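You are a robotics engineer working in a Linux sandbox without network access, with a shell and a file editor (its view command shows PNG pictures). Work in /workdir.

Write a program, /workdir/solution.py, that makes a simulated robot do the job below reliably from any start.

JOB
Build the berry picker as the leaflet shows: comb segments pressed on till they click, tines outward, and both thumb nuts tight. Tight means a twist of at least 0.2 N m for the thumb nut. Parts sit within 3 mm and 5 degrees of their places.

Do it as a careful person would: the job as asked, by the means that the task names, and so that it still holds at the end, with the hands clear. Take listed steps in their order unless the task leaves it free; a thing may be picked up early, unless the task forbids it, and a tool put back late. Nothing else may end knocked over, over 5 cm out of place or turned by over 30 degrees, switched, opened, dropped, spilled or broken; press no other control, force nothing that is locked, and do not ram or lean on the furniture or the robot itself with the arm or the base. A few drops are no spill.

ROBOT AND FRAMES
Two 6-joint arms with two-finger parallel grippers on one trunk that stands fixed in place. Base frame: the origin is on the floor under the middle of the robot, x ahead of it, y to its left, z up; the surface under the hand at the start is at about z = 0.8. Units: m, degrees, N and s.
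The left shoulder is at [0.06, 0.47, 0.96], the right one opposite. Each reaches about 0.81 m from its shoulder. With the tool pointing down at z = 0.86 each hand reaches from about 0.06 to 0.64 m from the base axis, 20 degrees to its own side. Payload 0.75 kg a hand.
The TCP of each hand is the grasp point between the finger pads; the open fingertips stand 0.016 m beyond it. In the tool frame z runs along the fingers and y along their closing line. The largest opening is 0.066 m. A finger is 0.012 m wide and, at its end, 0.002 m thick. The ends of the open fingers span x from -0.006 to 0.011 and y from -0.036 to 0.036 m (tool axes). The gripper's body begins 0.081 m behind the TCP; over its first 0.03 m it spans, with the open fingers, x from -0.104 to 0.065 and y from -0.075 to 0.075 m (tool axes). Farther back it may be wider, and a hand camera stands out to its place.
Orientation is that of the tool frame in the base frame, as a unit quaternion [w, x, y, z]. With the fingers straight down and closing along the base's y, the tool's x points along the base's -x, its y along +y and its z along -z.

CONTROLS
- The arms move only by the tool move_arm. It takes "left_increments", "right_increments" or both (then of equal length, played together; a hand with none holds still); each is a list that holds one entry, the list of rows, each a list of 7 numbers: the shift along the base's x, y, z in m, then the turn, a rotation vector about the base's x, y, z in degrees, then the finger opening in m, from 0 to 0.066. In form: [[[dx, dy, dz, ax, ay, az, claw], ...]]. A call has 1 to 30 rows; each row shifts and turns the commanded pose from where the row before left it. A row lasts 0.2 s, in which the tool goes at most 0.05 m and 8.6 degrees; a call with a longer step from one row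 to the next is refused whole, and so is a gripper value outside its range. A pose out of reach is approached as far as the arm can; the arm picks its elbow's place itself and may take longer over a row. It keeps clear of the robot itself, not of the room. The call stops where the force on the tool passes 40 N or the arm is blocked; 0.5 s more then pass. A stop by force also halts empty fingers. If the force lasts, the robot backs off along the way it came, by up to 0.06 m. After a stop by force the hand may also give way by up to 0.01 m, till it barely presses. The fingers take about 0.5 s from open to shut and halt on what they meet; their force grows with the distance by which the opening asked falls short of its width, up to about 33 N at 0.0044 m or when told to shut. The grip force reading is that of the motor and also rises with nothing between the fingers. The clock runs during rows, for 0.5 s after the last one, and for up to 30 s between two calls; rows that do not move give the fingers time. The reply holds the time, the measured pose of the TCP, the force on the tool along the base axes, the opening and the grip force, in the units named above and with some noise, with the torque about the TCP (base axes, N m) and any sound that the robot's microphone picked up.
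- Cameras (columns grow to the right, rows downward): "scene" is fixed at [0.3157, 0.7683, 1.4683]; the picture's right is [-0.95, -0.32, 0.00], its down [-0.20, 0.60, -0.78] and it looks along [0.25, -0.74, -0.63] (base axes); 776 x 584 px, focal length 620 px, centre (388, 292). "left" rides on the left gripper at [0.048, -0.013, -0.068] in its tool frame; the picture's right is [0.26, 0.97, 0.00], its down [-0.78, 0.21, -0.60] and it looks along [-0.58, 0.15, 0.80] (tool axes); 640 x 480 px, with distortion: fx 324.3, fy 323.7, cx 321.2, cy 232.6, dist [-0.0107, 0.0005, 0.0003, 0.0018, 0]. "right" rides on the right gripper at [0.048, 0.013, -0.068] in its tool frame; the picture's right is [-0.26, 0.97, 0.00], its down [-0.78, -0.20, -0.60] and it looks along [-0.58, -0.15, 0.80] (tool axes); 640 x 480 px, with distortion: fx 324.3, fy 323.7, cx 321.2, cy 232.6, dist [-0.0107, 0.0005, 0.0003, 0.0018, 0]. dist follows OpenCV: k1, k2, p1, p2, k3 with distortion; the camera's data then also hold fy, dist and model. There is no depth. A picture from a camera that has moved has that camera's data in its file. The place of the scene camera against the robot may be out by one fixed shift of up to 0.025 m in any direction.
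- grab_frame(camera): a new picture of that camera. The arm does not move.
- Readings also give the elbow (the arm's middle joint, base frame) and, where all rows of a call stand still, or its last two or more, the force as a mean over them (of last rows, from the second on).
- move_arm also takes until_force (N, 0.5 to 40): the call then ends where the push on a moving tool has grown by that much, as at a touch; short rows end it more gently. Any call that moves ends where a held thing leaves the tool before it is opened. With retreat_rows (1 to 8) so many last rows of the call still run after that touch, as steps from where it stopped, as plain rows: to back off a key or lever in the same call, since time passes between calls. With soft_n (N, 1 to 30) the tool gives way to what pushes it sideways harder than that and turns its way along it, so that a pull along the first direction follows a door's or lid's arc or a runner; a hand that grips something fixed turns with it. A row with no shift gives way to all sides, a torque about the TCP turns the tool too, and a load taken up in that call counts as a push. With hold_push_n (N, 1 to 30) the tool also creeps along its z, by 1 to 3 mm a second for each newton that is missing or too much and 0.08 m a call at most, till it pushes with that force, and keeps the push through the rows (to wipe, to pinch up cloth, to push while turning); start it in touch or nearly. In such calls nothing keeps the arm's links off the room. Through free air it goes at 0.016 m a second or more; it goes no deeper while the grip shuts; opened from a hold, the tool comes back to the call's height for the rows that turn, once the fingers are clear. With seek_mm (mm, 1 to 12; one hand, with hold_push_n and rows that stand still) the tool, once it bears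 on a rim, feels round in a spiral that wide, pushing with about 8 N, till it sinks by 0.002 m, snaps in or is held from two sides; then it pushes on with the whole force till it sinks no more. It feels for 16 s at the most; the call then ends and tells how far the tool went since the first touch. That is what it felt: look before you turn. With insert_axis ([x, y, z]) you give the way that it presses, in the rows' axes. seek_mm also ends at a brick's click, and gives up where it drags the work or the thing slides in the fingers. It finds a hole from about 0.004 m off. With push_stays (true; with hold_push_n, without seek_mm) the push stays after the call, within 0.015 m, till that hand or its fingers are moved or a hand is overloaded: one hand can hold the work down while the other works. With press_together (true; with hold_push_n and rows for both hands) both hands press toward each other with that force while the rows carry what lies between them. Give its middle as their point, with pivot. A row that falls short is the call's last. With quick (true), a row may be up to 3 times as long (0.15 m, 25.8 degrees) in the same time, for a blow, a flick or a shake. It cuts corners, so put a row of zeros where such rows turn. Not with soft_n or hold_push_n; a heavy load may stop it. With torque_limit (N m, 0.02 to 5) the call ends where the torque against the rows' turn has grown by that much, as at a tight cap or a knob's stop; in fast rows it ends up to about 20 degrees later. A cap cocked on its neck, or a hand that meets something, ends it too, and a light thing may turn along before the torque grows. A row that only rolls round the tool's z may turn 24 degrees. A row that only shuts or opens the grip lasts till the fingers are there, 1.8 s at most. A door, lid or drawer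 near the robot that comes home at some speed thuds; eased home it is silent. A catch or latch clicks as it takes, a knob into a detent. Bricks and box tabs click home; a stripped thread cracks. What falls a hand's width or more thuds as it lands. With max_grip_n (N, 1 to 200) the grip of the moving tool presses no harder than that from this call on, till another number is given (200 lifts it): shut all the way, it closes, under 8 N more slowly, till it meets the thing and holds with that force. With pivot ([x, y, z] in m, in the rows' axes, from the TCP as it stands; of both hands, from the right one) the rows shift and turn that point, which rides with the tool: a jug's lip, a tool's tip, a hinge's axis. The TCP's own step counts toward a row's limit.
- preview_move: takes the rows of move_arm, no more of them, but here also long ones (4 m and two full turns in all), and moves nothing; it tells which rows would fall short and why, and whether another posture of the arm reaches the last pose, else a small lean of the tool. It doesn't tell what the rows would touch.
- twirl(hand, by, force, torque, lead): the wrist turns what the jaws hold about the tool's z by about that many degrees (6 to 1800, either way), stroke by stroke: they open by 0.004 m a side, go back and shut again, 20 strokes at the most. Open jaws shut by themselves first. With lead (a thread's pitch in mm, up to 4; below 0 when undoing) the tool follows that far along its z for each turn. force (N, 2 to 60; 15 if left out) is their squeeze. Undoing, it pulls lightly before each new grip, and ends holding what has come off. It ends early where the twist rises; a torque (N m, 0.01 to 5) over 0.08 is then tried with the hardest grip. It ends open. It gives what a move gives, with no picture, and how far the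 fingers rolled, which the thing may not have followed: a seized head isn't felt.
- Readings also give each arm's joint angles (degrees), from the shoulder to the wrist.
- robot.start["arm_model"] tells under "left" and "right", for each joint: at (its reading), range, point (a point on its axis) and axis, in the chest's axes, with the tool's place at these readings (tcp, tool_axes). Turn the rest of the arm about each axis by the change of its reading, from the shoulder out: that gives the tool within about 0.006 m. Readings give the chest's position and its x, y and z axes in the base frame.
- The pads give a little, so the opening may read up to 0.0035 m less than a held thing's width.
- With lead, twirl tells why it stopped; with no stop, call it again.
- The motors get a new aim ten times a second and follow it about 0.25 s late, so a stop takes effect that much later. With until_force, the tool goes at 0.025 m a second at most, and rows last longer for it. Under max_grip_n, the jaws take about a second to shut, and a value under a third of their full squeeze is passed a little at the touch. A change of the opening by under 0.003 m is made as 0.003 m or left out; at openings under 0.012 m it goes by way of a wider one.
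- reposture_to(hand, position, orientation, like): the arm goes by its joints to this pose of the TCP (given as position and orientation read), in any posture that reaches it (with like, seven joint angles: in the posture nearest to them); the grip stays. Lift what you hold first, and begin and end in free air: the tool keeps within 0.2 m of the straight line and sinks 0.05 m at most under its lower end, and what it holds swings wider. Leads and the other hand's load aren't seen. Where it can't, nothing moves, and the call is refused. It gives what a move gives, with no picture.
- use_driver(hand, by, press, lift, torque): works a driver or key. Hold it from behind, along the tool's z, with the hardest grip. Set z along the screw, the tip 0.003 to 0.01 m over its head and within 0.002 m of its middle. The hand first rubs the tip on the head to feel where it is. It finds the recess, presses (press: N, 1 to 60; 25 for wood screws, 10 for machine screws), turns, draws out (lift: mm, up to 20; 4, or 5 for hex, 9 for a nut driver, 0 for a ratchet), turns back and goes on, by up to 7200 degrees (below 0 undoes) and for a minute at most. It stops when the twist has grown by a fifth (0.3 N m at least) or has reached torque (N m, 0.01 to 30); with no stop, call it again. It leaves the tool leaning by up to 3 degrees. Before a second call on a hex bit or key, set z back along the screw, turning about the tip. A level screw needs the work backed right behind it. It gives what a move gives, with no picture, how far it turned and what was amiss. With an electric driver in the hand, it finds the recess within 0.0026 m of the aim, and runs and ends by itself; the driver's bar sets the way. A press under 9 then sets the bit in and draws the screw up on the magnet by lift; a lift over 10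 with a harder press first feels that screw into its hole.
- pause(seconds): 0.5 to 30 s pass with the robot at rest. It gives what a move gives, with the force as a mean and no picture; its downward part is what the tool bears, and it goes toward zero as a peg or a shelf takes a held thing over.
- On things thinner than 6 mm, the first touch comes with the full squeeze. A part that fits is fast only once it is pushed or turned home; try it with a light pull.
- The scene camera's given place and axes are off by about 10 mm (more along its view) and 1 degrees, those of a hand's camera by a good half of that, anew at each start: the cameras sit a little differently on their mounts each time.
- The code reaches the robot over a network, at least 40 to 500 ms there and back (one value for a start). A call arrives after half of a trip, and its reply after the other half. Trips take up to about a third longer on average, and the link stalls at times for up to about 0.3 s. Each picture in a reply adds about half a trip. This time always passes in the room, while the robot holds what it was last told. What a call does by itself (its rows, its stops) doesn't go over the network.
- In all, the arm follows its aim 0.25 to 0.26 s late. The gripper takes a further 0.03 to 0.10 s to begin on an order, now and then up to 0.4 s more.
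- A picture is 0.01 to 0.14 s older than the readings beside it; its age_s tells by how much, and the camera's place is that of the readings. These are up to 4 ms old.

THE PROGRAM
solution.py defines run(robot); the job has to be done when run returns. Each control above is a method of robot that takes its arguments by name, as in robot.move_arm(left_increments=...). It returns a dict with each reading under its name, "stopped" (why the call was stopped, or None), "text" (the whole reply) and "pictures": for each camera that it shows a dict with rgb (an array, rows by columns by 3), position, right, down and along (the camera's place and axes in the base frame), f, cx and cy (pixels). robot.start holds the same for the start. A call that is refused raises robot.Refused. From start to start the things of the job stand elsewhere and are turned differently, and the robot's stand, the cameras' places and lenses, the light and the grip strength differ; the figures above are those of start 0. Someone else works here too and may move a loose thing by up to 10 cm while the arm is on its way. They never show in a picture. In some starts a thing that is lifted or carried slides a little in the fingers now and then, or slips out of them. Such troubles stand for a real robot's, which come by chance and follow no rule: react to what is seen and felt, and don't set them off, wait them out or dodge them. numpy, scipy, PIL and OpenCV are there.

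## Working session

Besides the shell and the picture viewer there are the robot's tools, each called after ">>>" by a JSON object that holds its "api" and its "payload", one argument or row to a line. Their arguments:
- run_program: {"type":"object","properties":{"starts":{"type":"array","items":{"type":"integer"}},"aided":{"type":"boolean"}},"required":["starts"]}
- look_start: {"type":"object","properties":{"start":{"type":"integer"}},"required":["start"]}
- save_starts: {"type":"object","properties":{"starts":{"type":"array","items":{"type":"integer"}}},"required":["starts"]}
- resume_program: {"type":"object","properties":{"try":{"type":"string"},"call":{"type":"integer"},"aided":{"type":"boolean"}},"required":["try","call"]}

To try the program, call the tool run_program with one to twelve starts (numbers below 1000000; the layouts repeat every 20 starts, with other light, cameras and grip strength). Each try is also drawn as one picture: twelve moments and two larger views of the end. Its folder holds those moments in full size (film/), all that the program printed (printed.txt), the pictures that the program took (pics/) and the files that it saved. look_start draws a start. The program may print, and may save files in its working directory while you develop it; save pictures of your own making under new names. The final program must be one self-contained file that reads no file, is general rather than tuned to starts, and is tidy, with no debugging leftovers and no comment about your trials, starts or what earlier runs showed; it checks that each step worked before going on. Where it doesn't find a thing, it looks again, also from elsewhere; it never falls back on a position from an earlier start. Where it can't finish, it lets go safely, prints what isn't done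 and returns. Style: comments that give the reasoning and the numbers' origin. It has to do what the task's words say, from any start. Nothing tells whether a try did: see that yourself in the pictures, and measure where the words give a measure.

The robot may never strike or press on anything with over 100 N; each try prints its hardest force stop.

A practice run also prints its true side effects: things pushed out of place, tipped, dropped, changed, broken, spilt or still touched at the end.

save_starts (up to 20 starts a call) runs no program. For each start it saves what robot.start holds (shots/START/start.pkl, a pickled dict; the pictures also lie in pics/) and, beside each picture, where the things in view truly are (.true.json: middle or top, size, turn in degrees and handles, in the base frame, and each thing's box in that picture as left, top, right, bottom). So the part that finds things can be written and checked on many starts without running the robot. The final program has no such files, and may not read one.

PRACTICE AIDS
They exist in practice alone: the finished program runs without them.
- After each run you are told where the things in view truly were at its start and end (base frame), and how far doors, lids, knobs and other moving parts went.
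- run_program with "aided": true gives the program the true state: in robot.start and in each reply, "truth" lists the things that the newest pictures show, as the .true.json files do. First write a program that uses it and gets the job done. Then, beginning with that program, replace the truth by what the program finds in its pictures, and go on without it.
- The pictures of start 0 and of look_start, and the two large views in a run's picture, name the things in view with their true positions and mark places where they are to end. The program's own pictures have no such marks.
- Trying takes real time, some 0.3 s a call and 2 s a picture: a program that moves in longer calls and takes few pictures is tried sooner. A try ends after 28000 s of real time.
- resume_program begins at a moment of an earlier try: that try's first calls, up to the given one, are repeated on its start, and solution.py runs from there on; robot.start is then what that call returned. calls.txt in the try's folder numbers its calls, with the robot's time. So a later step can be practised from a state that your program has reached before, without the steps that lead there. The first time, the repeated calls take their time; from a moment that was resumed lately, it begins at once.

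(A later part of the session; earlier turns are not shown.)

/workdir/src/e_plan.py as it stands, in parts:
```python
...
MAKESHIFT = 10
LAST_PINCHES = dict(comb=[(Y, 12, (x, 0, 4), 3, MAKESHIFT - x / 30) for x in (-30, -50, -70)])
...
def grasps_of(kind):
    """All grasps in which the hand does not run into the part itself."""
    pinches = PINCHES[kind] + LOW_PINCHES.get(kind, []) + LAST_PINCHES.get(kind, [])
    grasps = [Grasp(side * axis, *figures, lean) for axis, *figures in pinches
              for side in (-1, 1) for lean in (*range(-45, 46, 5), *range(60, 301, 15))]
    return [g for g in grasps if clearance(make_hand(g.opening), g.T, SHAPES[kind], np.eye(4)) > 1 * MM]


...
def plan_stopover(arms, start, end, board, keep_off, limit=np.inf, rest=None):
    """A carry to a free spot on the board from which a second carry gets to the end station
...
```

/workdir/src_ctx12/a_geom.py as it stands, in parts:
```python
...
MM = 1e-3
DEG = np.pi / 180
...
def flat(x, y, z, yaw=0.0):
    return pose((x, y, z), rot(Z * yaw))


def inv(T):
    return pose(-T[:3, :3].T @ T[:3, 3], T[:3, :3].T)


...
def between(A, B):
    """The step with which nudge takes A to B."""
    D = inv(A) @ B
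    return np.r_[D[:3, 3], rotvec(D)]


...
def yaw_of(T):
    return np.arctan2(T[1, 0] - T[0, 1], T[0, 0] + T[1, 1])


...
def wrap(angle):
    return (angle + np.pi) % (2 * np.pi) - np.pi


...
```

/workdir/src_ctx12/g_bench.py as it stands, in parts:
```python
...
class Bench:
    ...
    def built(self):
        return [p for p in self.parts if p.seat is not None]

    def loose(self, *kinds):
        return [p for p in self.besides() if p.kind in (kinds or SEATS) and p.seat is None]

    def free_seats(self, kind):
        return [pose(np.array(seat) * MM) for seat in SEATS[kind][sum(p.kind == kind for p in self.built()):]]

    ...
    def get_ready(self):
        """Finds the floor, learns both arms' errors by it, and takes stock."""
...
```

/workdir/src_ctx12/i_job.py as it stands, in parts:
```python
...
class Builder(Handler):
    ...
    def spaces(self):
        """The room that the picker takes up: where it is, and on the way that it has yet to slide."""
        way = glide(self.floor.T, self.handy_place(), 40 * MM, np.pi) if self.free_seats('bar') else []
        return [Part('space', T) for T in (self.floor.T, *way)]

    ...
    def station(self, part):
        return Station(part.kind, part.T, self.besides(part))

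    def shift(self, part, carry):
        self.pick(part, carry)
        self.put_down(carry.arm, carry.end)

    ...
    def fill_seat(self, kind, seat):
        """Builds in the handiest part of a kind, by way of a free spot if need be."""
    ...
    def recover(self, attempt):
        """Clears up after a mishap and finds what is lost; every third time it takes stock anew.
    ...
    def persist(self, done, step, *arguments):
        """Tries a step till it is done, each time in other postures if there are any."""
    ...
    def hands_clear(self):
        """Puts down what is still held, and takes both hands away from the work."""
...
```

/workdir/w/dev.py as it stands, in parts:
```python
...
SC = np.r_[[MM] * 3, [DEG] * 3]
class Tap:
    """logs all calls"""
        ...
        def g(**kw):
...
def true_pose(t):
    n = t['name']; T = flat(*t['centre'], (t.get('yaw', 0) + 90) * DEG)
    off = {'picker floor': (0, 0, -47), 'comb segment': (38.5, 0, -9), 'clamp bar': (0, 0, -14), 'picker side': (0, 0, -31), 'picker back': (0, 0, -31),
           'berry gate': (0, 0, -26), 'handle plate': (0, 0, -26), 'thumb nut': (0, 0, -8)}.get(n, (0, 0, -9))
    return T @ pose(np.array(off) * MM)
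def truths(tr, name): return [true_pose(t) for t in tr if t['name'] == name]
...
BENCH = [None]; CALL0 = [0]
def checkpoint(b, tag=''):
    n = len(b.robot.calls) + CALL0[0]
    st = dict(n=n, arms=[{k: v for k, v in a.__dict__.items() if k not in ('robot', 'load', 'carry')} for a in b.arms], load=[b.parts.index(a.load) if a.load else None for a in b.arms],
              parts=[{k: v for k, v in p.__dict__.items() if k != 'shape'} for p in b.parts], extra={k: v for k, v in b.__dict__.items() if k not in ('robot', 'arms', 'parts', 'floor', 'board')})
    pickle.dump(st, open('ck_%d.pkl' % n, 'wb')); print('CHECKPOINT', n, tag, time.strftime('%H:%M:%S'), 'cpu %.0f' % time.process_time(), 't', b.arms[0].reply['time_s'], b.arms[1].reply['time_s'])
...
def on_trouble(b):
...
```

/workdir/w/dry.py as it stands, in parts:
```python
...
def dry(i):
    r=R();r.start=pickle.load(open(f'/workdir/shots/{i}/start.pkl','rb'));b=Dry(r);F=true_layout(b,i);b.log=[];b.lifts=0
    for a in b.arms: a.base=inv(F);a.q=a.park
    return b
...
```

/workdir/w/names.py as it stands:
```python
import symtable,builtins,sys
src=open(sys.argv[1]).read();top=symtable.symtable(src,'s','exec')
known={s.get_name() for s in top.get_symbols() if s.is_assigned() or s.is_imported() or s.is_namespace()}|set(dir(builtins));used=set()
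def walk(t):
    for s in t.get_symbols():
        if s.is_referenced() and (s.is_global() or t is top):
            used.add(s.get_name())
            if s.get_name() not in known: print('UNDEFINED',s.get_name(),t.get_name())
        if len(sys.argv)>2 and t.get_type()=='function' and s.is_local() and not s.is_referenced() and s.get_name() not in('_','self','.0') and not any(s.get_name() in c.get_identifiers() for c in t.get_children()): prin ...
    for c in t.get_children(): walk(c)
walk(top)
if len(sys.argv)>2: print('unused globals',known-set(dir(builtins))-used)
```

```bash
cd /workdir/w && cat > mc14.py <<'EOF'
# full comb phase, dry, for the hard cases of mc13
from dry import *
import multiprocessing as mp
res=pickle.load(open('/workdir/w/mc13.pkl','rb'))
cases=[(18,'comb',[18,235],-2,0,0)]+[x for x in res if x[4] is None]+[x for x in res if x[4] and x[4]>8][::int(sys.argv[1])]
def job(x):
    i,kind,xy,yaw=x[:4];b=dry(i);t0=time.time()
    p=min(b.loose(kind),key=lambda p:abs(wrap(yaw_of(p.T)-yaw*DEG))*(i!=18)+np.linalg.norm(p.T[:2,3]-np.array(xy)*MM))
    p.T=flat(xy[0]*MM,xy[1]*MM,0,yaw*DEG)
    for seat in b.free_seats(kind):
        for attempt in range(4):
            try: b.fill_seat(kind,seat);break
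            except Trouble as e:
                b.log.append('!!%s!!'%e)
                for a in b.arms: a.load=None
    print(x[:5],len(b.built()),' '.join(b.log),round(time.time()-t0),flush=True)
if __name__=='__main__': mp.Pool(2).map(job,cases,1)
EOF
OMP_NUM_THREADS=1 OPENBLAS_NUM_THREADS=1 timeout 570 python mc14.py 2
```

```text
(1, 'comb', [76.0, 41.0], -96, None) 6 ntR0> cmR0 [drag 53] cmL1 cmL2 cmR2 cmR4 cmL0> cmR1 7
(18, 'comb', [18, 235], -2, 0) 6 cmR0 cmL1 cmL1 cmL2 cmL0> cmR1 cmL11> cmR1 7
(2, 'comb', [131.0, 182.0], 148, None) 6 ntR0> cmL0 cmR1 cmL1 cmL1 cmL2 DRAW cmL0> cmR1 5
(1, 'comb', [80.0, 54.0], -96, None) 6 ntR0> cmR0 [drag 53] cmL1 cmL2 cmR2 cmL0> cmR1 cmR6 7
(2, 'comb', [140.0, 178.0], 148, None) 6 ntR0> cmL0 cmR1 cmL1 cmL1 cmL2 DRAW cmL1> cmR1 5
(10, 'comb', [116.0, -63.0], 13, None) 6 ntR0> cmL0 cmR15> cmL1 [drag 43] cmL1 cmL1 cmR1 cmL4 3
(12, 'comb', [122.0, 368.0], -155, None) 6 ntR0> cmL0 [drag 36] cmL1 cmL1 cmL2 cmL3 DRAW cmL2> cmR1 8
(12, 'comb', [127.0, 365.0], -155, None) 6 ntR0> cmL0 [drag 36] cmL1 cmL1 cmL2 cmL3 DRAW cmL1> cmR1 8
(1, 'comb', [20.0, 248.0], 0, np.float64(11.4)) 6 ntR0> cmR0 cmR5 [drag 53] cmL2 cmR2 cmL0> cmR1 cmL11> cmR1 9
(12, 'comb', [113.0, 361.0], -155, None) 6 ntR0> cmL0 [drag 36] cmL1 cmL1 cmL2 cmL3 !!no fingertip gets there!! DRAW cmL0> cmR1 11
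(2, 'comb', [21.0, 294.0], 0, np.float64(11.4)) 6 ntR0> cmL0 cmR1 cmL1 cmL1 cmL2 cmL11> cmR1 4
(2, 'comb', [27.0, 249.0], 0, np.float64(11.8)) 6 ntR0> cmL0 cmR1 cmL1 cmL1 cmL2 cmL12> cmR1 3
(4, 'comb', [20.0, 263.0], 11, np.float64(11.6)) 6 ntR0> cmL0 cmL1 cmL1 cmL2 cmL0> cmR1 cmL12> cmR1 9
(4, 'comb', [9.0, 251.0], 0, np.float64(10.2)) 6 ntR0> cmL0 cmL1 cmL1 cmL0> cmR1 cmL1> cmR1 cmL6> cmR1 11
(4, 'comb', [8.0, 228.0], 0, np.float64(11.4)) 6 ntL0> cmL0 cmL1 cmL1 cmL0> cmR1 cmL1> cmR1 cmL11> cmR1 11
(5, 'comb', [17.0, 227.0], 0, np.float64(11.4)) 6 cmR0 cmL6 [drag 97] cmL3 cmL3 cmL8> cmL3 cmL11> cmR2 13
(5, 'comb', [55.0, 119.0], 0, np.float64(9.0)) 6 cmR0 [drag 97] cmL1 cmL3 cmL3 cmL8> cmL3 cmL8> cmR1 13
(7, 'comb', [21.0, 320.0], -23, np.float64(13.1)) 6 cmL0 cmL1 cmL1 cmL1 cmL2 cmL12> cmL1 14
(7, 'comb', [4.0, 257.0], 111, np.float64(8.4)) 6 cmL0 cmL1 cmL1 cmL2 cmL1> cmL1 cmL7 6
(9, 'comb', [39.0, 317.0], -31, np.float64(13.6)) 6 cmL0 cmR1 cmL1 cmL1 cmL2 cmL13> cmR1 4
(8, 'comb', [24.0, 310.0], 0, np.float64(11.5)) 6 cmL0 cmL1 cmL1 cmL1 cmL0> cmR1 cmL12> cmR1 9
(10, 'comb', [11.0, 234.0], 0, np.float64(11.4)) 6 ntR0> cmL0 [drag 43] cmL1 cmL1 cmR3 cmL4 cmL11> cmL2 9
(10, 'comb', [24.0, 254.0], 20, np.float64(12.1)) 6 ntR0> cmL0 [drag 43] cmL1 cmL1 cmR3 cmL4 cmL12> cmL2 17
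(10, 'comb', [13.0, 227.0], 0, np.float64(11.4)) 6 ntR0> cmL0 [drag 43] cmL1 cmL1 cmR3 cmL4 cmL11> cmL2 10
(10, 'comb', [99.0, -156.0], 13, np.float64(12.5)) 6 ntR0> cmL0 [drag 43] cmL1 cmL1 cmL1 cmL4 cmR13> cmR1 8
(12, 'comb', [88.0, 169.0], -9, np.float64(22.7)) 6 ntL0> cmL0 [drag 36] cmL1 cmL1 cmL2 cmL3 cmL21> cmR1 4
(11, 'comb', [-84.0, 34.0], 0, np.float64(12.1)) 6 cmL12> ntR0> cmR0 cmL1 cmL1 cmL1 cmL0> cmR1 cmL1> cmR1 9
(13, 'comb', [-146.0, 362.0], 87, np.float64(9.7)) 6 cmL0 [drag 43] cmL1 cmL1 cmL1 cmL1 cmL5> cmL1 4
(14, 'comb', [28.0, 305.0], 0, np.float64(11.8)) 6 cmR0 cmR1 [drag 87] cmL2 cmR2 cmL3 cmL12> cmR1 5
(13, 'comb', [14.0, 234.0], -69, np.float64(13.7)) 6 cmL0 [drag 43] cmL1 cmL1 cmL1 cmL6> cmL1 cmL13> cmL1 7
(14, 'comb', [32.0, 193.0], 0, np.float64(12.2)) 6 cmR0 cmR1 [drag 87] cmL2 cmL2 cmL3 cmL12> cmR1 4
(15, 'comb', [20.0, 244.0], 0, np.float64(11.4)) 6 brR1> ntR0> cmL0 [drag 72] cmL1 cmL1 cmL1 cmL1 cmL11> cmL1 6
(17, 'comb', [29.0, 239.0], 0, np.float64(11.8)) 6 cmL0 [drag 43] cmL1 cmL1 cmL2 cmL5 cmL12> cmL2 7
(19, 'comb', [22.0, 272.0], 0, np.float64(11.4)) 6 cmL0 cmR1 cmL1 cmL2 cmL0> cmR1 cmL11> cmR1 7
(19, 'comb', [13.0, 239.0], 47, np.float64(12.1)) 6 cmL0 cmR1 cmL1 cmL2 cmL0> cmR1 cmL12> cmR1 6
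(19, 'comb', [26.0, 204.0], 47, np.float64(11.4)) 6 cmL0 cmR1 cmL1 cmL2 cmL0> cmR1 cmL11> cmR1 6
```

```bash
cd /workdir/w && cat mk.sh r9.py; sed -n 1,61p dev.py; sed -n 88,140p dev.py
```

```text
#!/bin/bash
# usage: mk.sh extra.py...  -> solution.py
cd /workdir; cat src/[a-x]_*.py "$@" > solution.py; python -c "import ast;ast.parse(open('solution.py').read())"
python w/names.py solution.py


@quiet
def run(robot):
    robot = Tap(robot)
    try:
        if robot.start['time_s'] > 0: b = auto_restore(Builder, robot); b.troubles = 0
        else:
            b = BENCH[0] = Builder(robot); print(time.strftime('%H:%M:%S'))
            b.get_ready()
            if hasattr(robot, 'truth_now'):
                robot.grab_frame(camera='scene'); b.truth0 = robot.truth_now
                b.F = [F for c in robot.calls for F in truths(c['r'].get('truth') or [], 'picker floor')][0]
            checkpoint(b, 'ready')
        b.build()
        print('ALL DONE')
    except (Trouble, SystemExit) as e: print('END', e)
    b.hands_clear()

# ---------------- development helpers (not in the final program) ----------------
import pickle, os, time
np.set_printoptions(precision=2, suppress=True, linewidth=200)
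SC = np.r_[[MM] * 3, [DEG] * 3]
class Tap:
    """logs all calls"""
    def __init__(s, robot):
        s.r = robot; s.start = robot.start; s.Refused = robot.Refused; s.calls = []; s.truth = {}; s.tag = ''
        s.note(robot.start)
    def note(s, r):
        if r.get('truth'): s.truth_now = r['truth']
    def __getattr__(s, name):
        f = getattr(s.r, name)
        def g(**kw):
            if name == 'move_arm' and s.__dict__.get('drop') and s.drop[0] + '_increments' in kw:
                for row in kw[s.drop[0] + '_increments'][0]:
                    s.drop[1] -= 1
                    if -3 <= s.drop[1] < 0: row[6] = s.drop[2]
                if s.drop[1] < 0:
                    print('DROPPED ON PURPOSE'); s.drop = None
                    rows = list(kw.values())[0][0]; rows += [[0, 0, 0, 0, 0, 0, 0.0]] * min(4, 30 - len(rows))
            r = f(**kw); s.note(r)
            s.calls.append(dict(name=name, kw=kw, tag=s.tag, r={k: ({c: {a: b for a, b in p.items() if a != 'rgb'} for c, p in v.items()} if k == 'pictures' else v) for k, v in r.items()}))
            return r
        return g
def true_pose(t):
    n = t['name']; T = flat(*t['centre'], (t.get('yaw', 0) + 90) * DEG)
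    off = {'picker floor': (0, 0, -47), 'comb segment': (38.5, 0, -9), 'clamp bar': (0, 0, -14), 'picker side': (0, 0, -31), 'picker back': (0, 0, -31),
           'berry gate': (0, 0, -26), 'handle plate': (0, 0, -26), 'thumb nut': (0, 0, -8)}.get(n, (0, 0, -9))
    return T @ pose(np.array(off) * MM)
def truths(tr, name): return [true_pose(t) for t in tr if t['name'] == name]
def brief(r):
    return ' | '.join(l for l in r['text'].split('\n') if not any(k in l for k in ('_position', '_orientation', '_moment', 'joint angles', '_elbow', 'chest ', 'joints allow', '_gripper_force', '_finger_gap', '_wrist_force', '_mean force')))
KIND={'comb segment':'comb','clamp bar':'bar','picker side':'side','picker back':'back','berry gate':'gate','handle plate':'lid','thumb nut':'nut','picker floor':'floor'}
def say(*a): print(*a)
def note(name, f, step): print('   fit %s %.2f n%d/%d' % (name, f.score, f.firm, f.count), (step / SC).round(1))
PICS = []
_photo = Arm.photo
def _p(s):
    p = _photo(s); b = BENCH[0]
    d = dict(p.__dict__); d.update(rgb=cv2.imencode('.png', p.rgb.astype(np.uint8), [cv2.IMWRITE_PNG_COMPRESSION, 1])[1], smooth=None, claimed=None, free=np.packbits(p.free), camera=None, errors=s.errors, base=s.base, arm=s.name, tool=s.tool_at(p.q), lens=s.lens(), call=len(s.robot.calls) + CALL0[0],
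        hold=(s.load.kind, s.hold) if s.load else None, parts=[(x.kind, x.T, x.seat) for x in b.parts if x is not s.load], truth=getattr(s.robot, 'truth_now', None))
    with open('pics%02d.pkl' % (len(PICS) // 45), 'ab') as f: pickle.dump(d, f)
    PICS.append(1); print('  [pic %d call %d]' % (len(PICS) - 1, d['call']))
    return p
Arm.photo = _p
BENCH = [None]; CALL0 = [0]
def checkpoint(b, tag=''):
    n = len(b.robot.calls) + CALL0[0]
    st = dict(n=n, arms=[{k: v for k, v in a.__dict__.items() if k not in ('robot', 'load', 'carry')} for a in b.arms], load=[b.parts.index(a.load) if a.load else None for a in b.arms],
              parts=[{k: v for k, v in p.__dict__.items() if k != 'shape'} for p in b.parts], extra={k: v for k, v in b.__dict__.items() if k not in ('robot', 'arms', 'parts', 'floor', 'board')})
    pickle.dump(st, open('ck_%d.pkl' % n, 'wb')); print('CHECKPOINT', n, tag, time.strftime('%H:%M:%S'), 'cpu %.0f' % time.process_time(), 't', b.arms[0].reply['time_s'], b.arms[1].reply['time_s'])
def restore(cls, robot, path):
    st = pickle.load(open('/workdir/runs/' + path, 'rb')); b = cls.__new__(cls); b.robot = robot; b.parts = []; b.arms = []; CALL0[0] = st['n']
    for d in [d for d in st['parts'] if d['kind'] in SHAPES]:
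        p = Part(d['kind'], d['T']); p.__dict__.update(d); b.parts.append(p)
    for d, l in zip(st['arms'], st['load']):
        a = Arm.__new__(Arm); a.shunned = []; a.carry = None; a.__dict__.update(d); a.robot = robot; a.load = None if l is None else b.parts[l]; b.arms.append(a)
    b.floor = b.parts[0]; b.board = [p for p in b.parts if p.kind == 'board'][0]; b.__dict__.update(st['extra']); BENCH[0] = b
    return b
def auto_restore(cls, robot):
    import glob
    s = os.getcwd().split('start')[-1]
    for f in sorted(glob.glob(f'/workdir/runs/*_start{s}/ck_*.pkl'), reverse=True):
        n = f.split('ck_')[-1][:-4]
        try: L = [l.split() for l in open(os.path.dirname(f) + '/calls.txt')]
        except OSError: continue
        if any(l[0] == n and abs(float(l[1]) - robot.start['time_s']) < .06 for l in L):
            print('restored', f); return restore(cls, robot, f.split('runs/')[1])
    raise SystemExit('no checkpoint')

def nut_report(b, arm):
    tr = getattr(b.robot, 'truth_now', [])
    print('      truth', [(t['centre'], t['yaw'], t['tilt']) for t in tr if t['name'] == 'thumb nut' and t['centre'][2] > .85], [(t['centre'][:2], t['yaw']) for t in tr if t['name'] == 'picker floor'])


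def on_trouble(b):
    b.robot.grab_frame(camera='scene')
    print('TRUE', [(KIND.get(t['name'], t['name']), *(apply(inv(b.F), t['centre']) / MM).round().tolist(), t.get('yaw'), t.get('tilt')) for t in b.robot.truth_now if t['name'] in KIND or 'block' in t['name']] if hasattr(b, 'F') else '')
    checkpoint(b, 'trouble')
    b.troubles = getattr(b, 'troubles', 0) + 1
    if b.troubles > 7: raise SystemExit('too many troubles')
```

```bash
cd /workdir/w && cat > r15.py <<'EOF'


@quiet
def run(robot):
    robot = Tap(robot)
    b = BENCH[0] = Builder(robot); print(time.strftime('%H:%M:%S'))
    res = []
    try:
        b.get_ready()
        robot.grab_frame(camera='scene'); b.truth0 = robot.truth_now
        b.F = [F for c in robot.calls for F in truths(c['r'].get('truth') or [], 'picker floor')][0]
        checkpoint(b, 'ready')
        if os.getcwd().endswith('2018'):
            for seat in b.free_seats('comb'):
                count = len(b.built())
                b.persist(lambda: len(b.built()) > count, b.fill_seat, 'comb', seat); checkpoint(b, 'comb')
            res.append(len(b.built()))
        else:
            for k in range(5):
                part = b.loose('comb')[k]
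                st = b.station(part); want = (-30, -50, -70, -30, -50)[k] * MM
                st.barred = np.array([g.price < MAKESHIFT or abs(g.point[0] - want) > MM or (k > 2 and abs(g.lean) < 20) for g in grasps_of('comb')])
                carry = plan_stopover(b.arms, st, None, b.board.T, b.spaces() + [part])[1]
                if not carry: res.append('noplan'); continue
                try:
                    b.shift(part, carry)
                    robot.grab_frame(camera=carry.arm.name)
                    t = min([t for t in robot.truth_now if t['name'] == 'comb segment'], key=lambda t: np.linalg.norm((inv(b.F) @ true_pose(t) - part.T)[:3, 3]))
                    print('RESULT', k, carry.grasp.lean, between(part.T, inv(b.F) @ true_pose(t)) / SC, t['tilt']); res.append('ok')
                except Trouble as e:
                    print('RESULT', k, carry.grasp.lean, 'TROUBLE', e); res.append(str(e)); on_trouble(b); b.recover(1)
    except (Trouble, SystemExit) as e: print('END', e)
    b.hands_clear()
    print(res)
EOF
cd .. && w/mk.sh w/dev.py w/r15.py
```

```text
(no output)
```

>>> {"api": "run_program", "payload": {
  "starts": [2018,161,164,165,169,172,174],
  "aided": true
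}}

```text
start 2018: the program ran to its end; ended at 411 s after 214 calls; force stops 0; side effects: none; picture: runs/042_start2018/film.png
truly, at the start (base frame, m): clamp bar middle [0.435, -0.315, 0.829], turned -90.0 degrees; picker side middle [0.505, 0.235, 0.852], turned -90.0 degrees; picker side middle [0.505, 0.175, 0.852], turned -90.0 degrees; picker back middle [0.555, -0.295, 0.852], turned -90.0 degrees; berry gate middle [0.505, -0.295, 0.847], turned -90.0 degrees; handle plate middle [0.324, -0.415, 0.84], turned 130.0 degrees; comb segment middle [0.345, 0.307, 0.824], turned -90.0 degrees; comb segment middle [0.345, 0.259, 0.824], turned -90.0 degrees; comb segment middle [0.345, 0.211, 0.824], turned -90.0 degrees; comb segment middle [0.345, 0.163, 0.824], turned -90.0 degrees; comb segment middle [0.366, 0.076, 0.824], turned 54.0 degrees; comb segment middle [0.291, -0.021, 0.824], turned 178.0 degrees; thumb nut middle [0.325, -0.257, 0.823], turned 85.0 degrees; thumb nut middle [0.476, -0.15, 0.823], turned 129.0 degrees; picker floor middle [0.425, -0.045, 0.862], turned -90.0 degrees; picker work board middle [0.445, -0.045, 0.807], turned -90.0 degrees
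truly, at the end (base frame, m): clamp bar middle [0.435, -0.315, 0.829], turned -90.0 degrees; picker side middle [0.505, 0.235, 0.852], turned -90.0 degrees; picker side middle [0.505, 0.175, 0.852], turned -90.0 degrees; picker back middle [0.555, -0.295, 0.852], turned -90.0 degrees; berry gate middle [0.505, -0.295, 0.847], turned -90.0 degrees; handle plate middle [0.324, -0.415, 0.84], turned 130.0 degrees; comb segment middle [0.33, -0.088, 0.834], turned -90.0 degrees; comb segment middle [0.33, -0.07, 0.834], turned -90.0 degrees; comb segment middle [0.33, -0.016, 0.834], turned -90.0 degrees; comb segment middle [0.33, -0.052, 0.834], turned -90.0 degrees; comb segment middle [0.33, -0.034, 0.834], turned -90.0 degrees; comb segment middle [0.33, 0.002, 0.834], turned -90.0 degrees; thumb nut middle [0.325, -0.257, 0.823], turned 85.0 degrees; thumb nut middle [0.476, -0.15, 0.823], turned 129.0 degrees; grow bag rim middle [0.429, 0.536, 0.993]; open grow bag middle [0.429, 0.536, 0.876], turned -90.0 degrees
   fit floor 0.50 n259/556 [-0.6 -0.8  0.2 -0.1 -0.   0.2]
CHECKPOINT 211 comb 04:45:07 cpu 49 t 351.5 403.1
[6]

start 161: the program ran to its end; ended at 304 s after 151 calls; force stops 0; side effects: none; picture: runs/042_start161/film.png
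truly, at the start (base frame, m): clamp bar middle [0.485, -0.365, 0.829], turned -90.0 degrees; picker side middle [0.555, 0.185, 0.852], turned -90.0 degrees; picker side middle [0.555, 0.125, 0.852], turned -90.0 degrees; picker back middle [0.605, -0.345, 0.852], turned -90.0 degrees; berry gate middle [0.555, -0.345, 0.847], turned -90.0 degrees; handle plate middle [0.385, -0.375, 0.84], turned -90.0 degrees; comb segment middle [0.395, 0.257, 0.824], turned -90.0 degrees; comb segment middle [0.395, 0.209, 0.824], turned -90.0 degrees; comb segment middle [0.344, -0.07, 0.824], turned -108.0 degrees; comb segment middle [0.488, 0.05, 0.824], turned 174.0 degrees; comb segment middle [0.397, 0.117, 0.824], turned 6.0 degrees; comb segment middle [0.395, 0.017, 0.824], turned -90.0 degrees; thumb nut middle [0.325, -0.188, 0.823], turned -140.0 degrees; thumb nut middle [0.356, -0.134, 0.823], turned 16.0 degrees; picker floor middle [0.475, -0.095, 0.862], turned -90.0 degrees; picker work board middle [0.495, -0.095, 0.807], turned -90.0 degrees
truly, at the end (base frame, m): clamp bar middle [0.485, -0.365, 0.829], turned -90.0 degrees; picker side middle [0.555, 0.185, 0.852], turned -90.0 degrees; picker side middle [0.555, 0.125, 0.852], turned -90.0 degrees; picker back middle [0.605, -0.345, 0.852], turned -90.0 degrees; berry gate middle [0.555, -0.345, 0.847], turned -90.0 degrees; handle plate middle [0.385, -0.375, 0.84], turned -90.0 degrees; comb segment middle [0.395, 0.257, 0.824], turned -90.0 degrees; comb segment middle [0.384, 0.122, 0.824], turned -10.0 degrees; comb segment middle [0.368, -0.244, 0.824], turned -89.0 degrees; comb segment middle [0.443, 0.123, 0.824], turned -170.0 degrees; comb segment middle [0.471, 0.04, 0.824], turned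 -90.0 degrees; comb segment middle [0.427, -0.2, 0.824], turned -90.0 degrees; thumb nut middle [0.325, -0.188, 0.823], turned -140.0 degrees; thumb nut middle [0.356, -0.134, 0.823], turned 16.0 degrees; grow bag rim middle [0.479, 0.486, 0.993]; open grow bag middle [0.479, 0.486, 0.876], turned -90.0 degrees
   put down [ 0.3  -1.15  0.52  0.18 -0.02  0.38]
RESULT 4 20 [-0.45  0.67  0.    0.    0.    0.35] 0
['ok', 'ok', 'ok', 'ok', 'ok']

start 164: the program ran to its end; ended at 312 s after 142 calls; force stops 0; side effects: none; picture: runs/042_start164/film.png
truly, at the start (base frame, m): clamp bar middle [0.426, -0.256, 0.829], turned 78.0 degrees; picker side middle [0.505, 0.235, 0.852], turned -90.0 degrees; picker side middle [0.505, 0.175, 0.852], turned -90.0 degrees; picker back middle [0.555, -0.295, 0.852], turned -90.0 degrees; berry gate middle [0.505, -0.295, 0.847], turned -90.0 degrees; handle plate middle [0.335, -0.325, 0.84], turned -90.0 degrees; comb segment middle [0.386, 0.304, 0.824], turned -79.0 degrees; comb segment middle [0.345, 0.259, 0.824], turned -90.0 degrees; comb segment middle [0.495, 0.066, 0.824], turned 98.0 degrees; comb segment middle [0.254, 0.27, 0.824], turned -173.0 degrees; comb segment middle [0.345, 0.115, 0.824], turned -90.0 degrees; comb segment middle [0.38, 0.069, 0.824], turned 78.0 degrees; thumb nut middle [0.317, 0.022, 0.823], turned -180.0 degrees; thumb nut middle [0.247, -0.21, 0.823], turned 138.0 degrees; picker floor middle [0.425, -0.045, 0.862], turned -90.0 degrees; picker work board middle [0.445, -0.045, 0.807], turned -90.0 degrees
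truly, at the end (base frame, m): clamp bar middle [0.426, -0.256, 0.829], turned 78.0 degrees; picker side middle [0.505, 0.235, 0.852], turned -90.0 degrees; picker side middle [0.505, 0.175, 0.852], turned -90.0 degrees; picker back middle [0.555, -0.295, 0.852], turned -90.0 degrees; berry gate middle [0.505, -0.295, 0.847], turned -90.0 degrees; handle plate middle [0.335, -0.325, 0.84], turned -90.0 degrees; comb segment middle [0.319, 0.26, 0.824], turned -80.0 degrees; comb segment middle [0.345, 0.118, 0.824], turned -90.0 degrees; comb segment middle [0.363, 0.163, 0.824], turned -90.0 degrees; comb segment middle [0.48, 0.107, 0.824], turned 70.0 degrees; comb segment middle [0.332, 0.209, 0.824], turned -90.0 degrees; comb segment middle [0.38, 0.069, 0.824], turned 78.0 degrees; thumb nut middle [0.317, 0.022, 0.823], turned -180.0 degrees; thumb nut middle [0.247, -0.21, 0.823], turned 138.0 degrees; grow bag rim middle [0.429, 0.536, 0.993]; open grow bag middle [0.429, 0.536, 0.876], turned -90.0 degrees
      no comb 0.70 [-68. 311.  17.] -92 179
      no comb 0.68 [-70. 320.   6.] 11 92
['ok', 'ok', 'ok', 'ok', 'the comb segment is not where it was']

start 165: the program ran to its end; ended at 215 s after 105 calls; force stops 0; side effects: none; picture: runs/042_start165/film.png
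truly, at the start (base frame, m): clamp bar middle [0.526, -0.411, 0.829], turned 117.0 degrees; picker side middle [0.605, 0.185, 0.852], turned -90.0 degrees; picker side middle [0.605, 0.125, 0.852], turned -90.0 degrees; picker back middle [0.655, -0.345, 0.852], turned -90.0 degrees; berry gate middle [0.605, -0.345, 0.847], turned -90.0 degrees; handle plate middle [0.395, -0.295, 0.84], turned 94.0 degrees; comb segment middle [0.462, 0.308, 0.809], turned -87.0 degrees; comb segment middle [0.414, 0.109, 0.824], turned -90.0 degrees; comb segment middle [0.361, 0.253, 0.824], turned -29.0 degrees; comb segment middle [0.37, -0.086, 0.824], turned -25.0 degrees; comb segment middle [0.506, 0.209, 0.824], turned -165.0 degrees; comb segment middle [0.445, 0.017, 0.824], turned -90.0 degrees; thumb nut middle [0.51, -0.252, 0.823], turned 137.0 degrees; thumb nut middle [0.524, 0.049, 0.823], turned 77.0 degrees; picker floor middle [0.525, -0.095, 0.862], turned -90.0 degrees; picker work board middle [0.545, -0.095, 0.807], turned -90.0 degrees
truly, at the end (base frame, m): clamp bar middle [0.526, -0.411, 0.829], turned 117.0 degrees; picker side middle [0.605, 0.185, 0.852], turned -90.0 degrees; picker side middle [0.605, 0.125, 0.852], turned -90.0 degrees; picker back middle [0.655, -0.345, 0.852], turned -90.0 degrees; berry gate middle [0.605, -0.345, 0.847], turned -90.0 degrees; handle plate middle [0.395, -0.295, 0.84], turned 94.0 degrees; comb segment middle [0.462, 0.308, 0.809], turned -87.0 degrees; comb segment middle [0.416, 0.143, 0.824], turned -90.0 degrees; comb segment middle [0.418, 0.192, 0.824], turned -70.0 degrees; comb segment middle [0.37, -0.086, 0.824], turned -25.0 degrees; comb segment middle [0.506, 0.209, 0.824], turned -165.0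 degrees; comb segment middle [0.431, 0.069, 0.824], turned -90.0 degrees; thumb nut middle [0.51, -0.252, 0.823], turned 137.0 degrees; thumb nut middle [0.524, 0.049, 0.823], turned 77.0 degrees; grow bag rim middle [0.529, 0.486, 0.993]; open grow bag middle [0.529, 0.486, 0.876], turned -90.0 degrees
   put down [-0.14 -1.7   0.38 -0.01  0.12 -0.05]
RESULT 2 0 [ 0.26 -0.42  0.    0.    0.   -0.09] 0
['ok', 'ok', 'ok', 'noplan', 'noplan']

start 169: the program ran to its end; ended at 239 s after 125 calls; force stops 0; side effects: none; picture: runs/042_start169/film.png
truly, at the start (base frame, m): clamp bar middle [0.443, -0.29, 0.829], turned 81.0 degrees; picker side middle [0.505, 0.235, 0.852], turned -90.0 degrees; picker side middle [0.505, 0.175, 0.852], turned -90.0 degrees; picker back middle [0.555, -0.295, 0.852], turned -90.0 degrees; berry gate middle [0.505, -0.295, 0.847], turned -90.0 degrees; handle plate middle [0.335, -0.325, 0.84], turned -90.0 degrees; comb segment middle [0.267, 0.287, 0.824], turned 178.0 degrees; comb segment middle [0.421, 0.321, 0.824], turned -121.0 degrees; comb segment middle [0.362, 0.205, 0.824], turned -76.0 degrees; comb segment middle [0.252, -0.027, 0.824], turned 169.0 degrees; comb segment middle [0.252, 0.138, 0.824], turned 165.0 degrees; comb segment middle [0.345, 0.067, 0.824], turned -90.0 degrees; thumb nut middle [0.26, -0.224, 0.823], turned -99.0 degrees; thumb nut middle [0.282, -0.152, 0.823], turned 84.0 degrees; picker floor middle [0.425, -0.045, 0.862], turned -90.0 degrees; picker work board middle [0.445, -0.045, 0.807], turned -90.0 degrees
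truly, at the end (base frame, m): clamp bar middle [0.443, -0.29, 0.829], turned 81.0 degrees; picker side middle [0.505, 0.235, 0.852], turned -90.0 degrees; picker side middle [0.505, 0.175, 0.852], turned -90.0 degrees; picker back middle [0.555, -0.295, 0.852], turned -90.0 degrees; berry gate middle [0.505, -0.295, 0.847], turned -90.0 degrees; handle plate middle [0.335, -0.325, 0.84], turned -90.0 degrees; comb segment middle [0.355, 0.277, 0.824], turned -130.0 degrees; comb segment middle [0.421, 0.321, 0.824], turned -121.0 degrees; comb segment middle [0.479, 0.074, 0.824], turned -89.0 degrees; comb segment middle [0.252, -0.027, 0.824], turned 169.0 degrees; comb segment middle [0.393, 0.118, 0.824], turned 90.0 degrees; comb segment middle [0.357, 0.199, 0.824], turned -130.0 degrees; thumb nut middle [0.26, -0.224, 0.823], turned -99.0 degrees; thumb nut middle [0.282, -0.152, 0.823], turned 84.0 degrees; grow bag rim middle [0.429, 0.536, 0.993]; open grow bag middle [0.429, 0.536, 0.876], turned -90.0 degrees
   put down [-1.12  0.02  0.07  0.02  0.06 -0.1 ]
RESULT 4 20 [ 0.85 -0.39  0.    0.    0.   -0.27] 0
['ok', 'ok', 'noplan', 'ok', 'ok']

start 172: the program ran to its end; ended at 281 s after 133 calls; force stops 0; side effects: none; picture: runs/042_start172/film.png
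truly, at the start (base frame, m): clamp bar middle [0.477, -0.217, 0.829], turned -77.0 degrees; picker side middle [0.555, 0.235, 0.852], turned -90.0 degrees; picker side middle [0.555, 0.175, 0.852], turned -90.0 degrees; picker back middle [0.605, -0.295, 0.852], turned -90.0 degrees; berry gate middle [0.555, -0.295, 0.847], turned -90.0 degrees; handle plate middle [0.419, -0.421, 0.84], turned -50.0 degrees; comb segment middle [0.542, 0.323, 0.824], turned 115.0 degrees; comb segment middle [0.394, 0.259, 0.824], turned -90.0 degrees; comb segment middle [0.394, 0.211, 0.824], turned -90.0 degrees; comb segment middle [0.343, 0.154, 0.824], turned -60.0 degrees; comb segment middle [0.454, 0.124, 0.824], turned -99.0 degrees; comb segment middle [0.394, 0.067, 0.824], turned -90.0 degrees; thumb nut middle [0.329, -0.139, 0.823], turned -128.0 degrees; thumb nut middle [0.361, -0.013, 0.823], turned 78.0 degrees; picker floor middle [0.475, -0.045, 0.862], turned -90.0 degrees; picker work board middle [0.495, -0.045, 0.807], turned -90.0 degrees
truly, at the end (base frame, m): clamp bar middle [0.477, -0.217, 0.829], turned -77.0 degrees; picker side middle [0.555, 0.235, 0.852], turned -90.0 degrees; picker side middle [0.555, 0.175, 0.852], turned -90.0 degrees; picker back middle [0.605, -0.295, 0.852], turned -90.0 degrees; berry gate middle [0.555, -0.295, 0.847], turned -90.0 degrees; handle plate middle [0.419, -0.421, 0.84], turned -50.0 degrees; comb segment middle [0.542, 0.323, 0.824], turned 115.0 degrees; comb segment middle [0.394, 0.211, 0.824], turned -90.0 degrees; comb segment middle [0.369, 0.255, 0.824], turned -91.0 degrees; comb segment middle [0.505, 0.074, 0.824], turned -90.0 degrees; thumb nut middle [0.329, -0.139, 0.823], turned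 -128.0 degrees; thumb nut middle [0.361, -0.013, 0.823], turned 78.0 degrees; grow bag rim middle [0.479, 0.536, 0.993]; open grow bag middle [0.479, 0.536, 0.876], turned -90.0 degrees
   put down [ 1.77  0.19  0.01 -0.08  0.24  0.02]
RESULT 4 -20 [-0.09 -0.54  0.    0.    0.   -0.9 ] 0
['the comb segment has slipped out of the fingers', 'ok', 'noplan', 'ok', 'ok']

start 174: the program ran to its end; ended at 312 s after 144 calls; force stops 0; side effects: none; picture: runs/042_start174/film.png
truly, at the start (base frame, m): clamp bar middle [0.472, -0.346, 0.829], turned -85.0 degrees; picker side middle [0.555, 0.135, 0.852], turned -90.0 degrees; picker side middle [0.555, 0.075, 0.852], turned -90.0 degrees; picker back middle [0.605, -0.395, 0.852], turned -90.0 degrees; berry gate middle [0.555, -0.395, 0.847], turned -90.0 degrees; handle plate middle [0.432, -0.523, 0.84], turned 173.0 degrees; comb segment middle [0.315, 0.119, 0.824], turned 1.0 degrees; comb segment middle [0.394, 0.111, 0.824], turned -90.0 degrees; comb segment middle [0.445, -0.052, 0.824], turned 91.0 degrees; comb segment middle [0.394, 0.015, 0.824], turned -90.0 degrees; comb segment middle [0.348, -0.171, 0.824], turned -8.0 degrees; thumb nut middle [0.3, -0.254, 0.823], turned -22.0 degrees; thumb nut middle [0.32, -0.385, 0.823], turned -74.0 degrees; picker floor middle [0.475, -0.145, 0.862], turned -90.0 degrees; side wall block middle [0.565, 0.105, 0.824], turned 0.0 degrees; picker work board middle [0.495, -0.145, 0.807], turned -90.0 degrees
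truly, at the end (base frame, m): clamp bar middle [0.472, -0.346, 0.829], turned -85.0 degrees; picker side middle [0.555, 0.135, 0.852], turned -90.0 degrees; picker side middle [0.555, 0.075, 0.852], turned -90.0 degrees; picker back middle [0.605, -0.395, 0.852], turned -90.0 degrees; berry gate middle [0.555, -0.395, 0.847], turned -90.0 degrees; handle plate middle [0.432, -0.523, 0.84], turned 173.0 degrees; comb segment middle [0.41, 0.155, 0.824], turned -90.0 degrees; comb segment middle [0.594, -0.152, 0.824], turned -10.0 degrees; comb segment middle [0.395, 0.111, 0.824], turned -90.0 degrees; comb segment middle [0.399, -0.302, 0.824], turned -10.0 degrees; comb segment middle [0.412, 0.061, 0.824], turned -90.0 degrees; comb segment middle [0.374, -0.268, 0.824], turned -8.0 degrees; thumb nut middle [0.3, -0.254, 0.823], turned -22.0 degrees; thumb nut middle [0.32, -0.385, 0.823], turned -74.0 degrees; grow bag rim middle [0.479, 0.436, 0.993]; open grow bag middle [0.479, 0.436, 0.876], turned -90.0 degrees
   put down [ 0.63  0.41  0.14 -0.28  0.32  0.16]
RESULT 4 20 [0.5  0.4  0.   0.   0.   0.17] 0
['ok', 'ok', 'the comb segment is not where it was', 'ok', 'ok']
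```

```bash
cd /workdir && for s in 2018 161 164 165 169 172 174; do echo == $s; grep -E "RESULT|^carry|  gap |SLID|Trying|at part" runs/042_start$s/log.txt | cut -c1-110 | paste -sd' ' | sed 's/carry/\ncarry/g' | tr -s ' ' | cut -c1-260; done
```

```text
== 2018

carry comb right 0.0 lean 0 [-0.14 -0.01 -0. ] [-0.05 0.04 0.01] at part [-1.06 1.54 0.93 -0.72 -0.22 0.04] gap 0.0216 0.022 
carry comb left 0.8 lean 5 [-0.04 0.26 -0. ] [-0.05 0.03 0.01] at part [ 0.45 -0.14 0.55 -0.12 -0.09 0.06] gap 0.0213 0.022 
carry comb left 1.0 lean 10 [-0.09 0.14 -0. ] [-0.05 0.01 0.01] at part [ 0.26 -0.49 -0.01 -0.19 0.15 0.14] gap 0.0213 0.022 
carry comb left 1.5 lean 15 [-0.04 0.21 -0. ] [-0.05 -0.01 0.01] at part [ 0.2 0.21 0.15 -0.04 0.06 0.14] gap 0.0213 0.022 
carry comb left 2.4 lean -15 [-0.04 0.31 -0. ] [-0.06 -0.03 0.01] at part [ 0.34 -0.21 0.11 0.29 0.3 0.55] gap 0.0216 0.022 
carry comb left 0.4 lean 10 [-0.04 0.35 -0. ] [-0.08 0.12 0. ] at part [ 0.24 -0.32 0.04 0.05 -0.36 0.1 ] gap 0.0216 0.022 
carry comb right 1.2 lean 10 [-0.09 0.12 0. ] [-0.06 -0.04 0.01] at part [ 0.26 0.28 -0.4 0.2 -0.08 -0.22] gap 0.0213 0.022
== 161

carry comb left 12.2 lean 10 [ 0.01 0.11 -0. ] [-0.03 0.18 0. ] at part [-0.2 -0.61 -0.02 0.14 0.12 0.01] gap 0.0112 0.012 RESULT 0 10 [-0.03 -0.48 0. 0. 0. -0.03] 0 
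carry comb right 12.6 lean 10 [-0.04 0.11 -0. ] [-0.01 -0.1 0. ] at part [-0.58 0.98 1.02 -0.39 -0.12 0.04] gap 0.0112 0.012 RESULT 1 10 [-0.55 -0.36 0. 0. 0. -0.37] 0 
carry comb left 12.8 lean 0 [-0.08 0.25 -0. ] [0.04 0.14 0. ] at part [ 0.71 -0.61 0.94 0.34 0.33 -0.05] gap 0.0112 0.012 fit SLID 0.60 n0/57 [-0. -0. -2.8 -0. 0. 0. ] fit SLID 0.52 n0/59 [-0. 0.1 -9.2 0. 0. 0. ] RESULT 2 0 [ 0.22 0.37 0. 0. 0. -0.33] 0 
carry comb right 13.1 lean 20 [-0.09 0.01 -0. ] [-0.07 -0.15 0. ] at part [-0.03 -0.13 0.11 -0.06 -0.09 -0.17] gap 0.0112 0.012 RESULT 3 20 [-0.18 1.02 0. 0. 0. 0.65] 0 
carry comb left 13.8 lean 20 [-0.04 0.3 -0. ] [-0.09 0.26 0. ] at part [0.08 0.1 0.34 0.24 0.04 0.04] gap 0.0112 0.012 RESULT 4 20 [-0.45 0.67 0. 0. 0. 0.35] 0
== 164

carry comb left 11.7 lean 5 [ 0.03 0.11 -0. ] [-0.03 0.21 0. ] at part [-1.86 -1.16 0.72 0.6 -0.46 0.2 ] gap 0.0113 0.012 RESULT 0 5 [ 0.57 -0.36 0. 0. 0. -0.09] 0 
carry comb left 12.5 lean 10 [-0.17 0.28 -0. ] [0.02 0.16 0. ] at part [-0.37 0.18 0.01 0.12 -0.14 -0.26] gap 0.0113 0.012 fit SLID 0.55 n0/48 [ 0. -0. -3.4 -0. 0. 0. ] RESULT 1 10 [-0.36 -0.39 0. 0. 0. -0.04] 0 
carry comb left 12.8 lean 0 [-0.04 0.16 -0. ] [-0.06 0.25 0. ] at part [ 0.29 0.38 -0.46 0.02 0.2 0.06] gap 0.0113 0.012 fit SLID 0.42 n0/27 [ 0. 0. -2.9 0. -0. 0. ] RESULT 2 0 [ 0.96 -0.27 0. 0. 0. -0.22] 0 
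carry comb left 13.1 lean -20 [-0.04 0.3 -0. ] [-0.04 0.16 0. ] at part [ 0.17 0.07 0.24 -0.2 -0.09 -0.22] gap 0.0113 0.012 fit SLID 0.69 n28/87 [ 1.9 -0.2 -0.8 0. 0. -0.2] RESULT 3 -20 [-0.56 -0.05 0. 0. 0. -0.35] 0 
carry comb left 13.9 lean 20 [-0. 0.36 -0. ] [-0.03 0.3 0. ] RESULT 4 20 TROUBLE the comb segment is not where it was
== 165

carry comb left 11.4 lean 0 [-0.15 0.38 -0. ] [-0.07 0.3 0. ] at part [-0.73 -0.04 -0.2 0.07 -0.14 0.27] gap 0.0113 0.012 RESULT 0 0 [ 0.32 -0.56 0. 0. 0. 0.19] 0 
carry comb left 12.6 lean 10 [-0.04 0.11 -0. ] [-0.06 0.17 0. ] at part [-0.27 -0.09 0.44 -0.07 0.08 -0.02] gap 0.0113 0.012 RESULT 1 10 [ 0.59 0.17 0. 0. 0. -0.2 ] 0 
carry comb left 12.7 lean 0 [-0.07 0.2 0. ] [-0.07 0.24 0. ] at part [ 0.81 -0.51 -0.16 0.06 0.17 0.21] gap 0.0113 0.012 RESULT 2 0 [ 0.26 -0.42 0. 0. 0. -0.09] 0
== 169

carry comb left 11.4 lean 0 [-0.18 0.15 -0. ] [-0.07 0.16 0. ] at part [ 0.75 0.44 -0.35 -0.19 0.33 -0.08] gap 0.0112 0.012 RESULT 0 0 [-0.38 0.42 0. 0. 0. -0.22] 0 
carry comb left 12.1 lean 0 [-0.03 0.26 -0. ] [0.09 0.12 0. ] at part [-0.31 0.23 0.07 0.32 -0.09 0.17] gap 0.0112 0.012 fit SLID 0.42 n0/39 [ 0. 0. -5.9 -0. -0. 0. ] RESULT 1 0 [-0.8 0.42 0. 0. 0. 0.79] 0 
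carry comb left 13.1 lean -20 [-0.04 0.11 -0. ] [-0.04 0.22 0. ] at part [-0.29 -0.31 -0.27 -0.19 0.02 0.03] gap 0.0112 0.012 RESULT 3 -20 [ 1.71 -0.27 0. 0. 0. -0.08] 0 
carry comb left 13.8 lean 20 [-0.16 0.29 -0. ] [-0.04 0.3 0. ] at part [-0.78 -0.6 -0.04 0.24 -0.31 0.06] gap 0.0112 0.012 RESULT 4 20 [ 0.85 -0.39 0. 0. 0. -0.27] 0
== 172

carry comb left 11.9 lean 10 [-0.04 0.11 -0. ] [0.01 0.12 0. ] at part [-0.22 0. -0.56 0.16 0.07 0.06] gap 0.0114 0.012 RESULT 0 10 TROUBLE the comb segment has slipped out of the fingers 
carry comb left 12.2 lean 5 [ 0.02 0.16 -0. ] [0.07 0.12 0. ] at part [-0.16 -0.8 -0.17 0.05 0.02 0.29] gap 0.0114 0.012 RESULT 1 5 [0.2 0.64 0. 0. 0. 0.08] 0 
carry comb left 13.1 lean -20 [-0.04 0.3 -0. ] [-0.04 0.19 0. ] at part [ 0.24 0.98 0.22 -0.17 0.18 -0.29] gap 0.0114 0.012 fit SLID 0.56 n11/56 [ 1.8 -0.2 -0.7 0. 0. -0.1] RESULT 3 -20 [-0.1 0.94 0. 0. 0. 0.33] 0 
carry comb left 13.8 lean -20 [-0.1 0.22 -0. ] [-0.07 0.3 0. ] at part [ 0.85 0.14 0.39 -0.16 0.07 0.01] gap 0.0114 0.012 RESULT 4 -20 [-0.09 -0.54 0. 0. 0. -0.9 ] 0
== 174

carry comb right 11.7 lean 0 [-0.07 0.09 -0. ] [-0.07 -0.12 0. ] at part [-0.53 -0.27 -0.58 0.08 0.05 -0.18] gap 0.0112 0.012 RESULT 0 0 [ 0.29 0.11 0. 0. 0. -0.43] 0 
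carry comb left 12.1 lean 0 [-0.04 0.16 -0. ] [-0.03 0.21 0. ] at part [-0.05 0.17 -0.49 0.08 -0.05 -0.17] gap 0.0112 0.012 RESULT 1 0 [ 0.41 -1.07 0. 0. 0. -0.06] 0 
carry comb right 12.7 lean 0 [-0.12 0.01 -0. ] [ 0.03 -0.11 0. ] RESULT 2 0 TROUBLE the comb segment is not where it was 
carry comb left 13.1 lean 20 [-0.05 0.34 -0. ] [-0.03 0.3 0. ] at part [ 0.53 -0.15 0.02 0.15 0.2 -0.06] gap 0.0119 0.012 fit SLID 0.70 n46/102 [ 0.4 0.1 -0.6 -0. 1. 0.2] RESULT 3 20 [-1.01 0.41 0. 0. 0. -0.11] 0 
carry comb right 13.8 lean 20 [-0.16 0.3 -0. ] [0.12 0.03 0. ] at part [-1.01 -0.1 0.33 0.25 -0.29 -0.08] gap 0.0112 0.012 RESULT 4 20 [0.5 0.4 0. 0. 0. 0.17] 0
```

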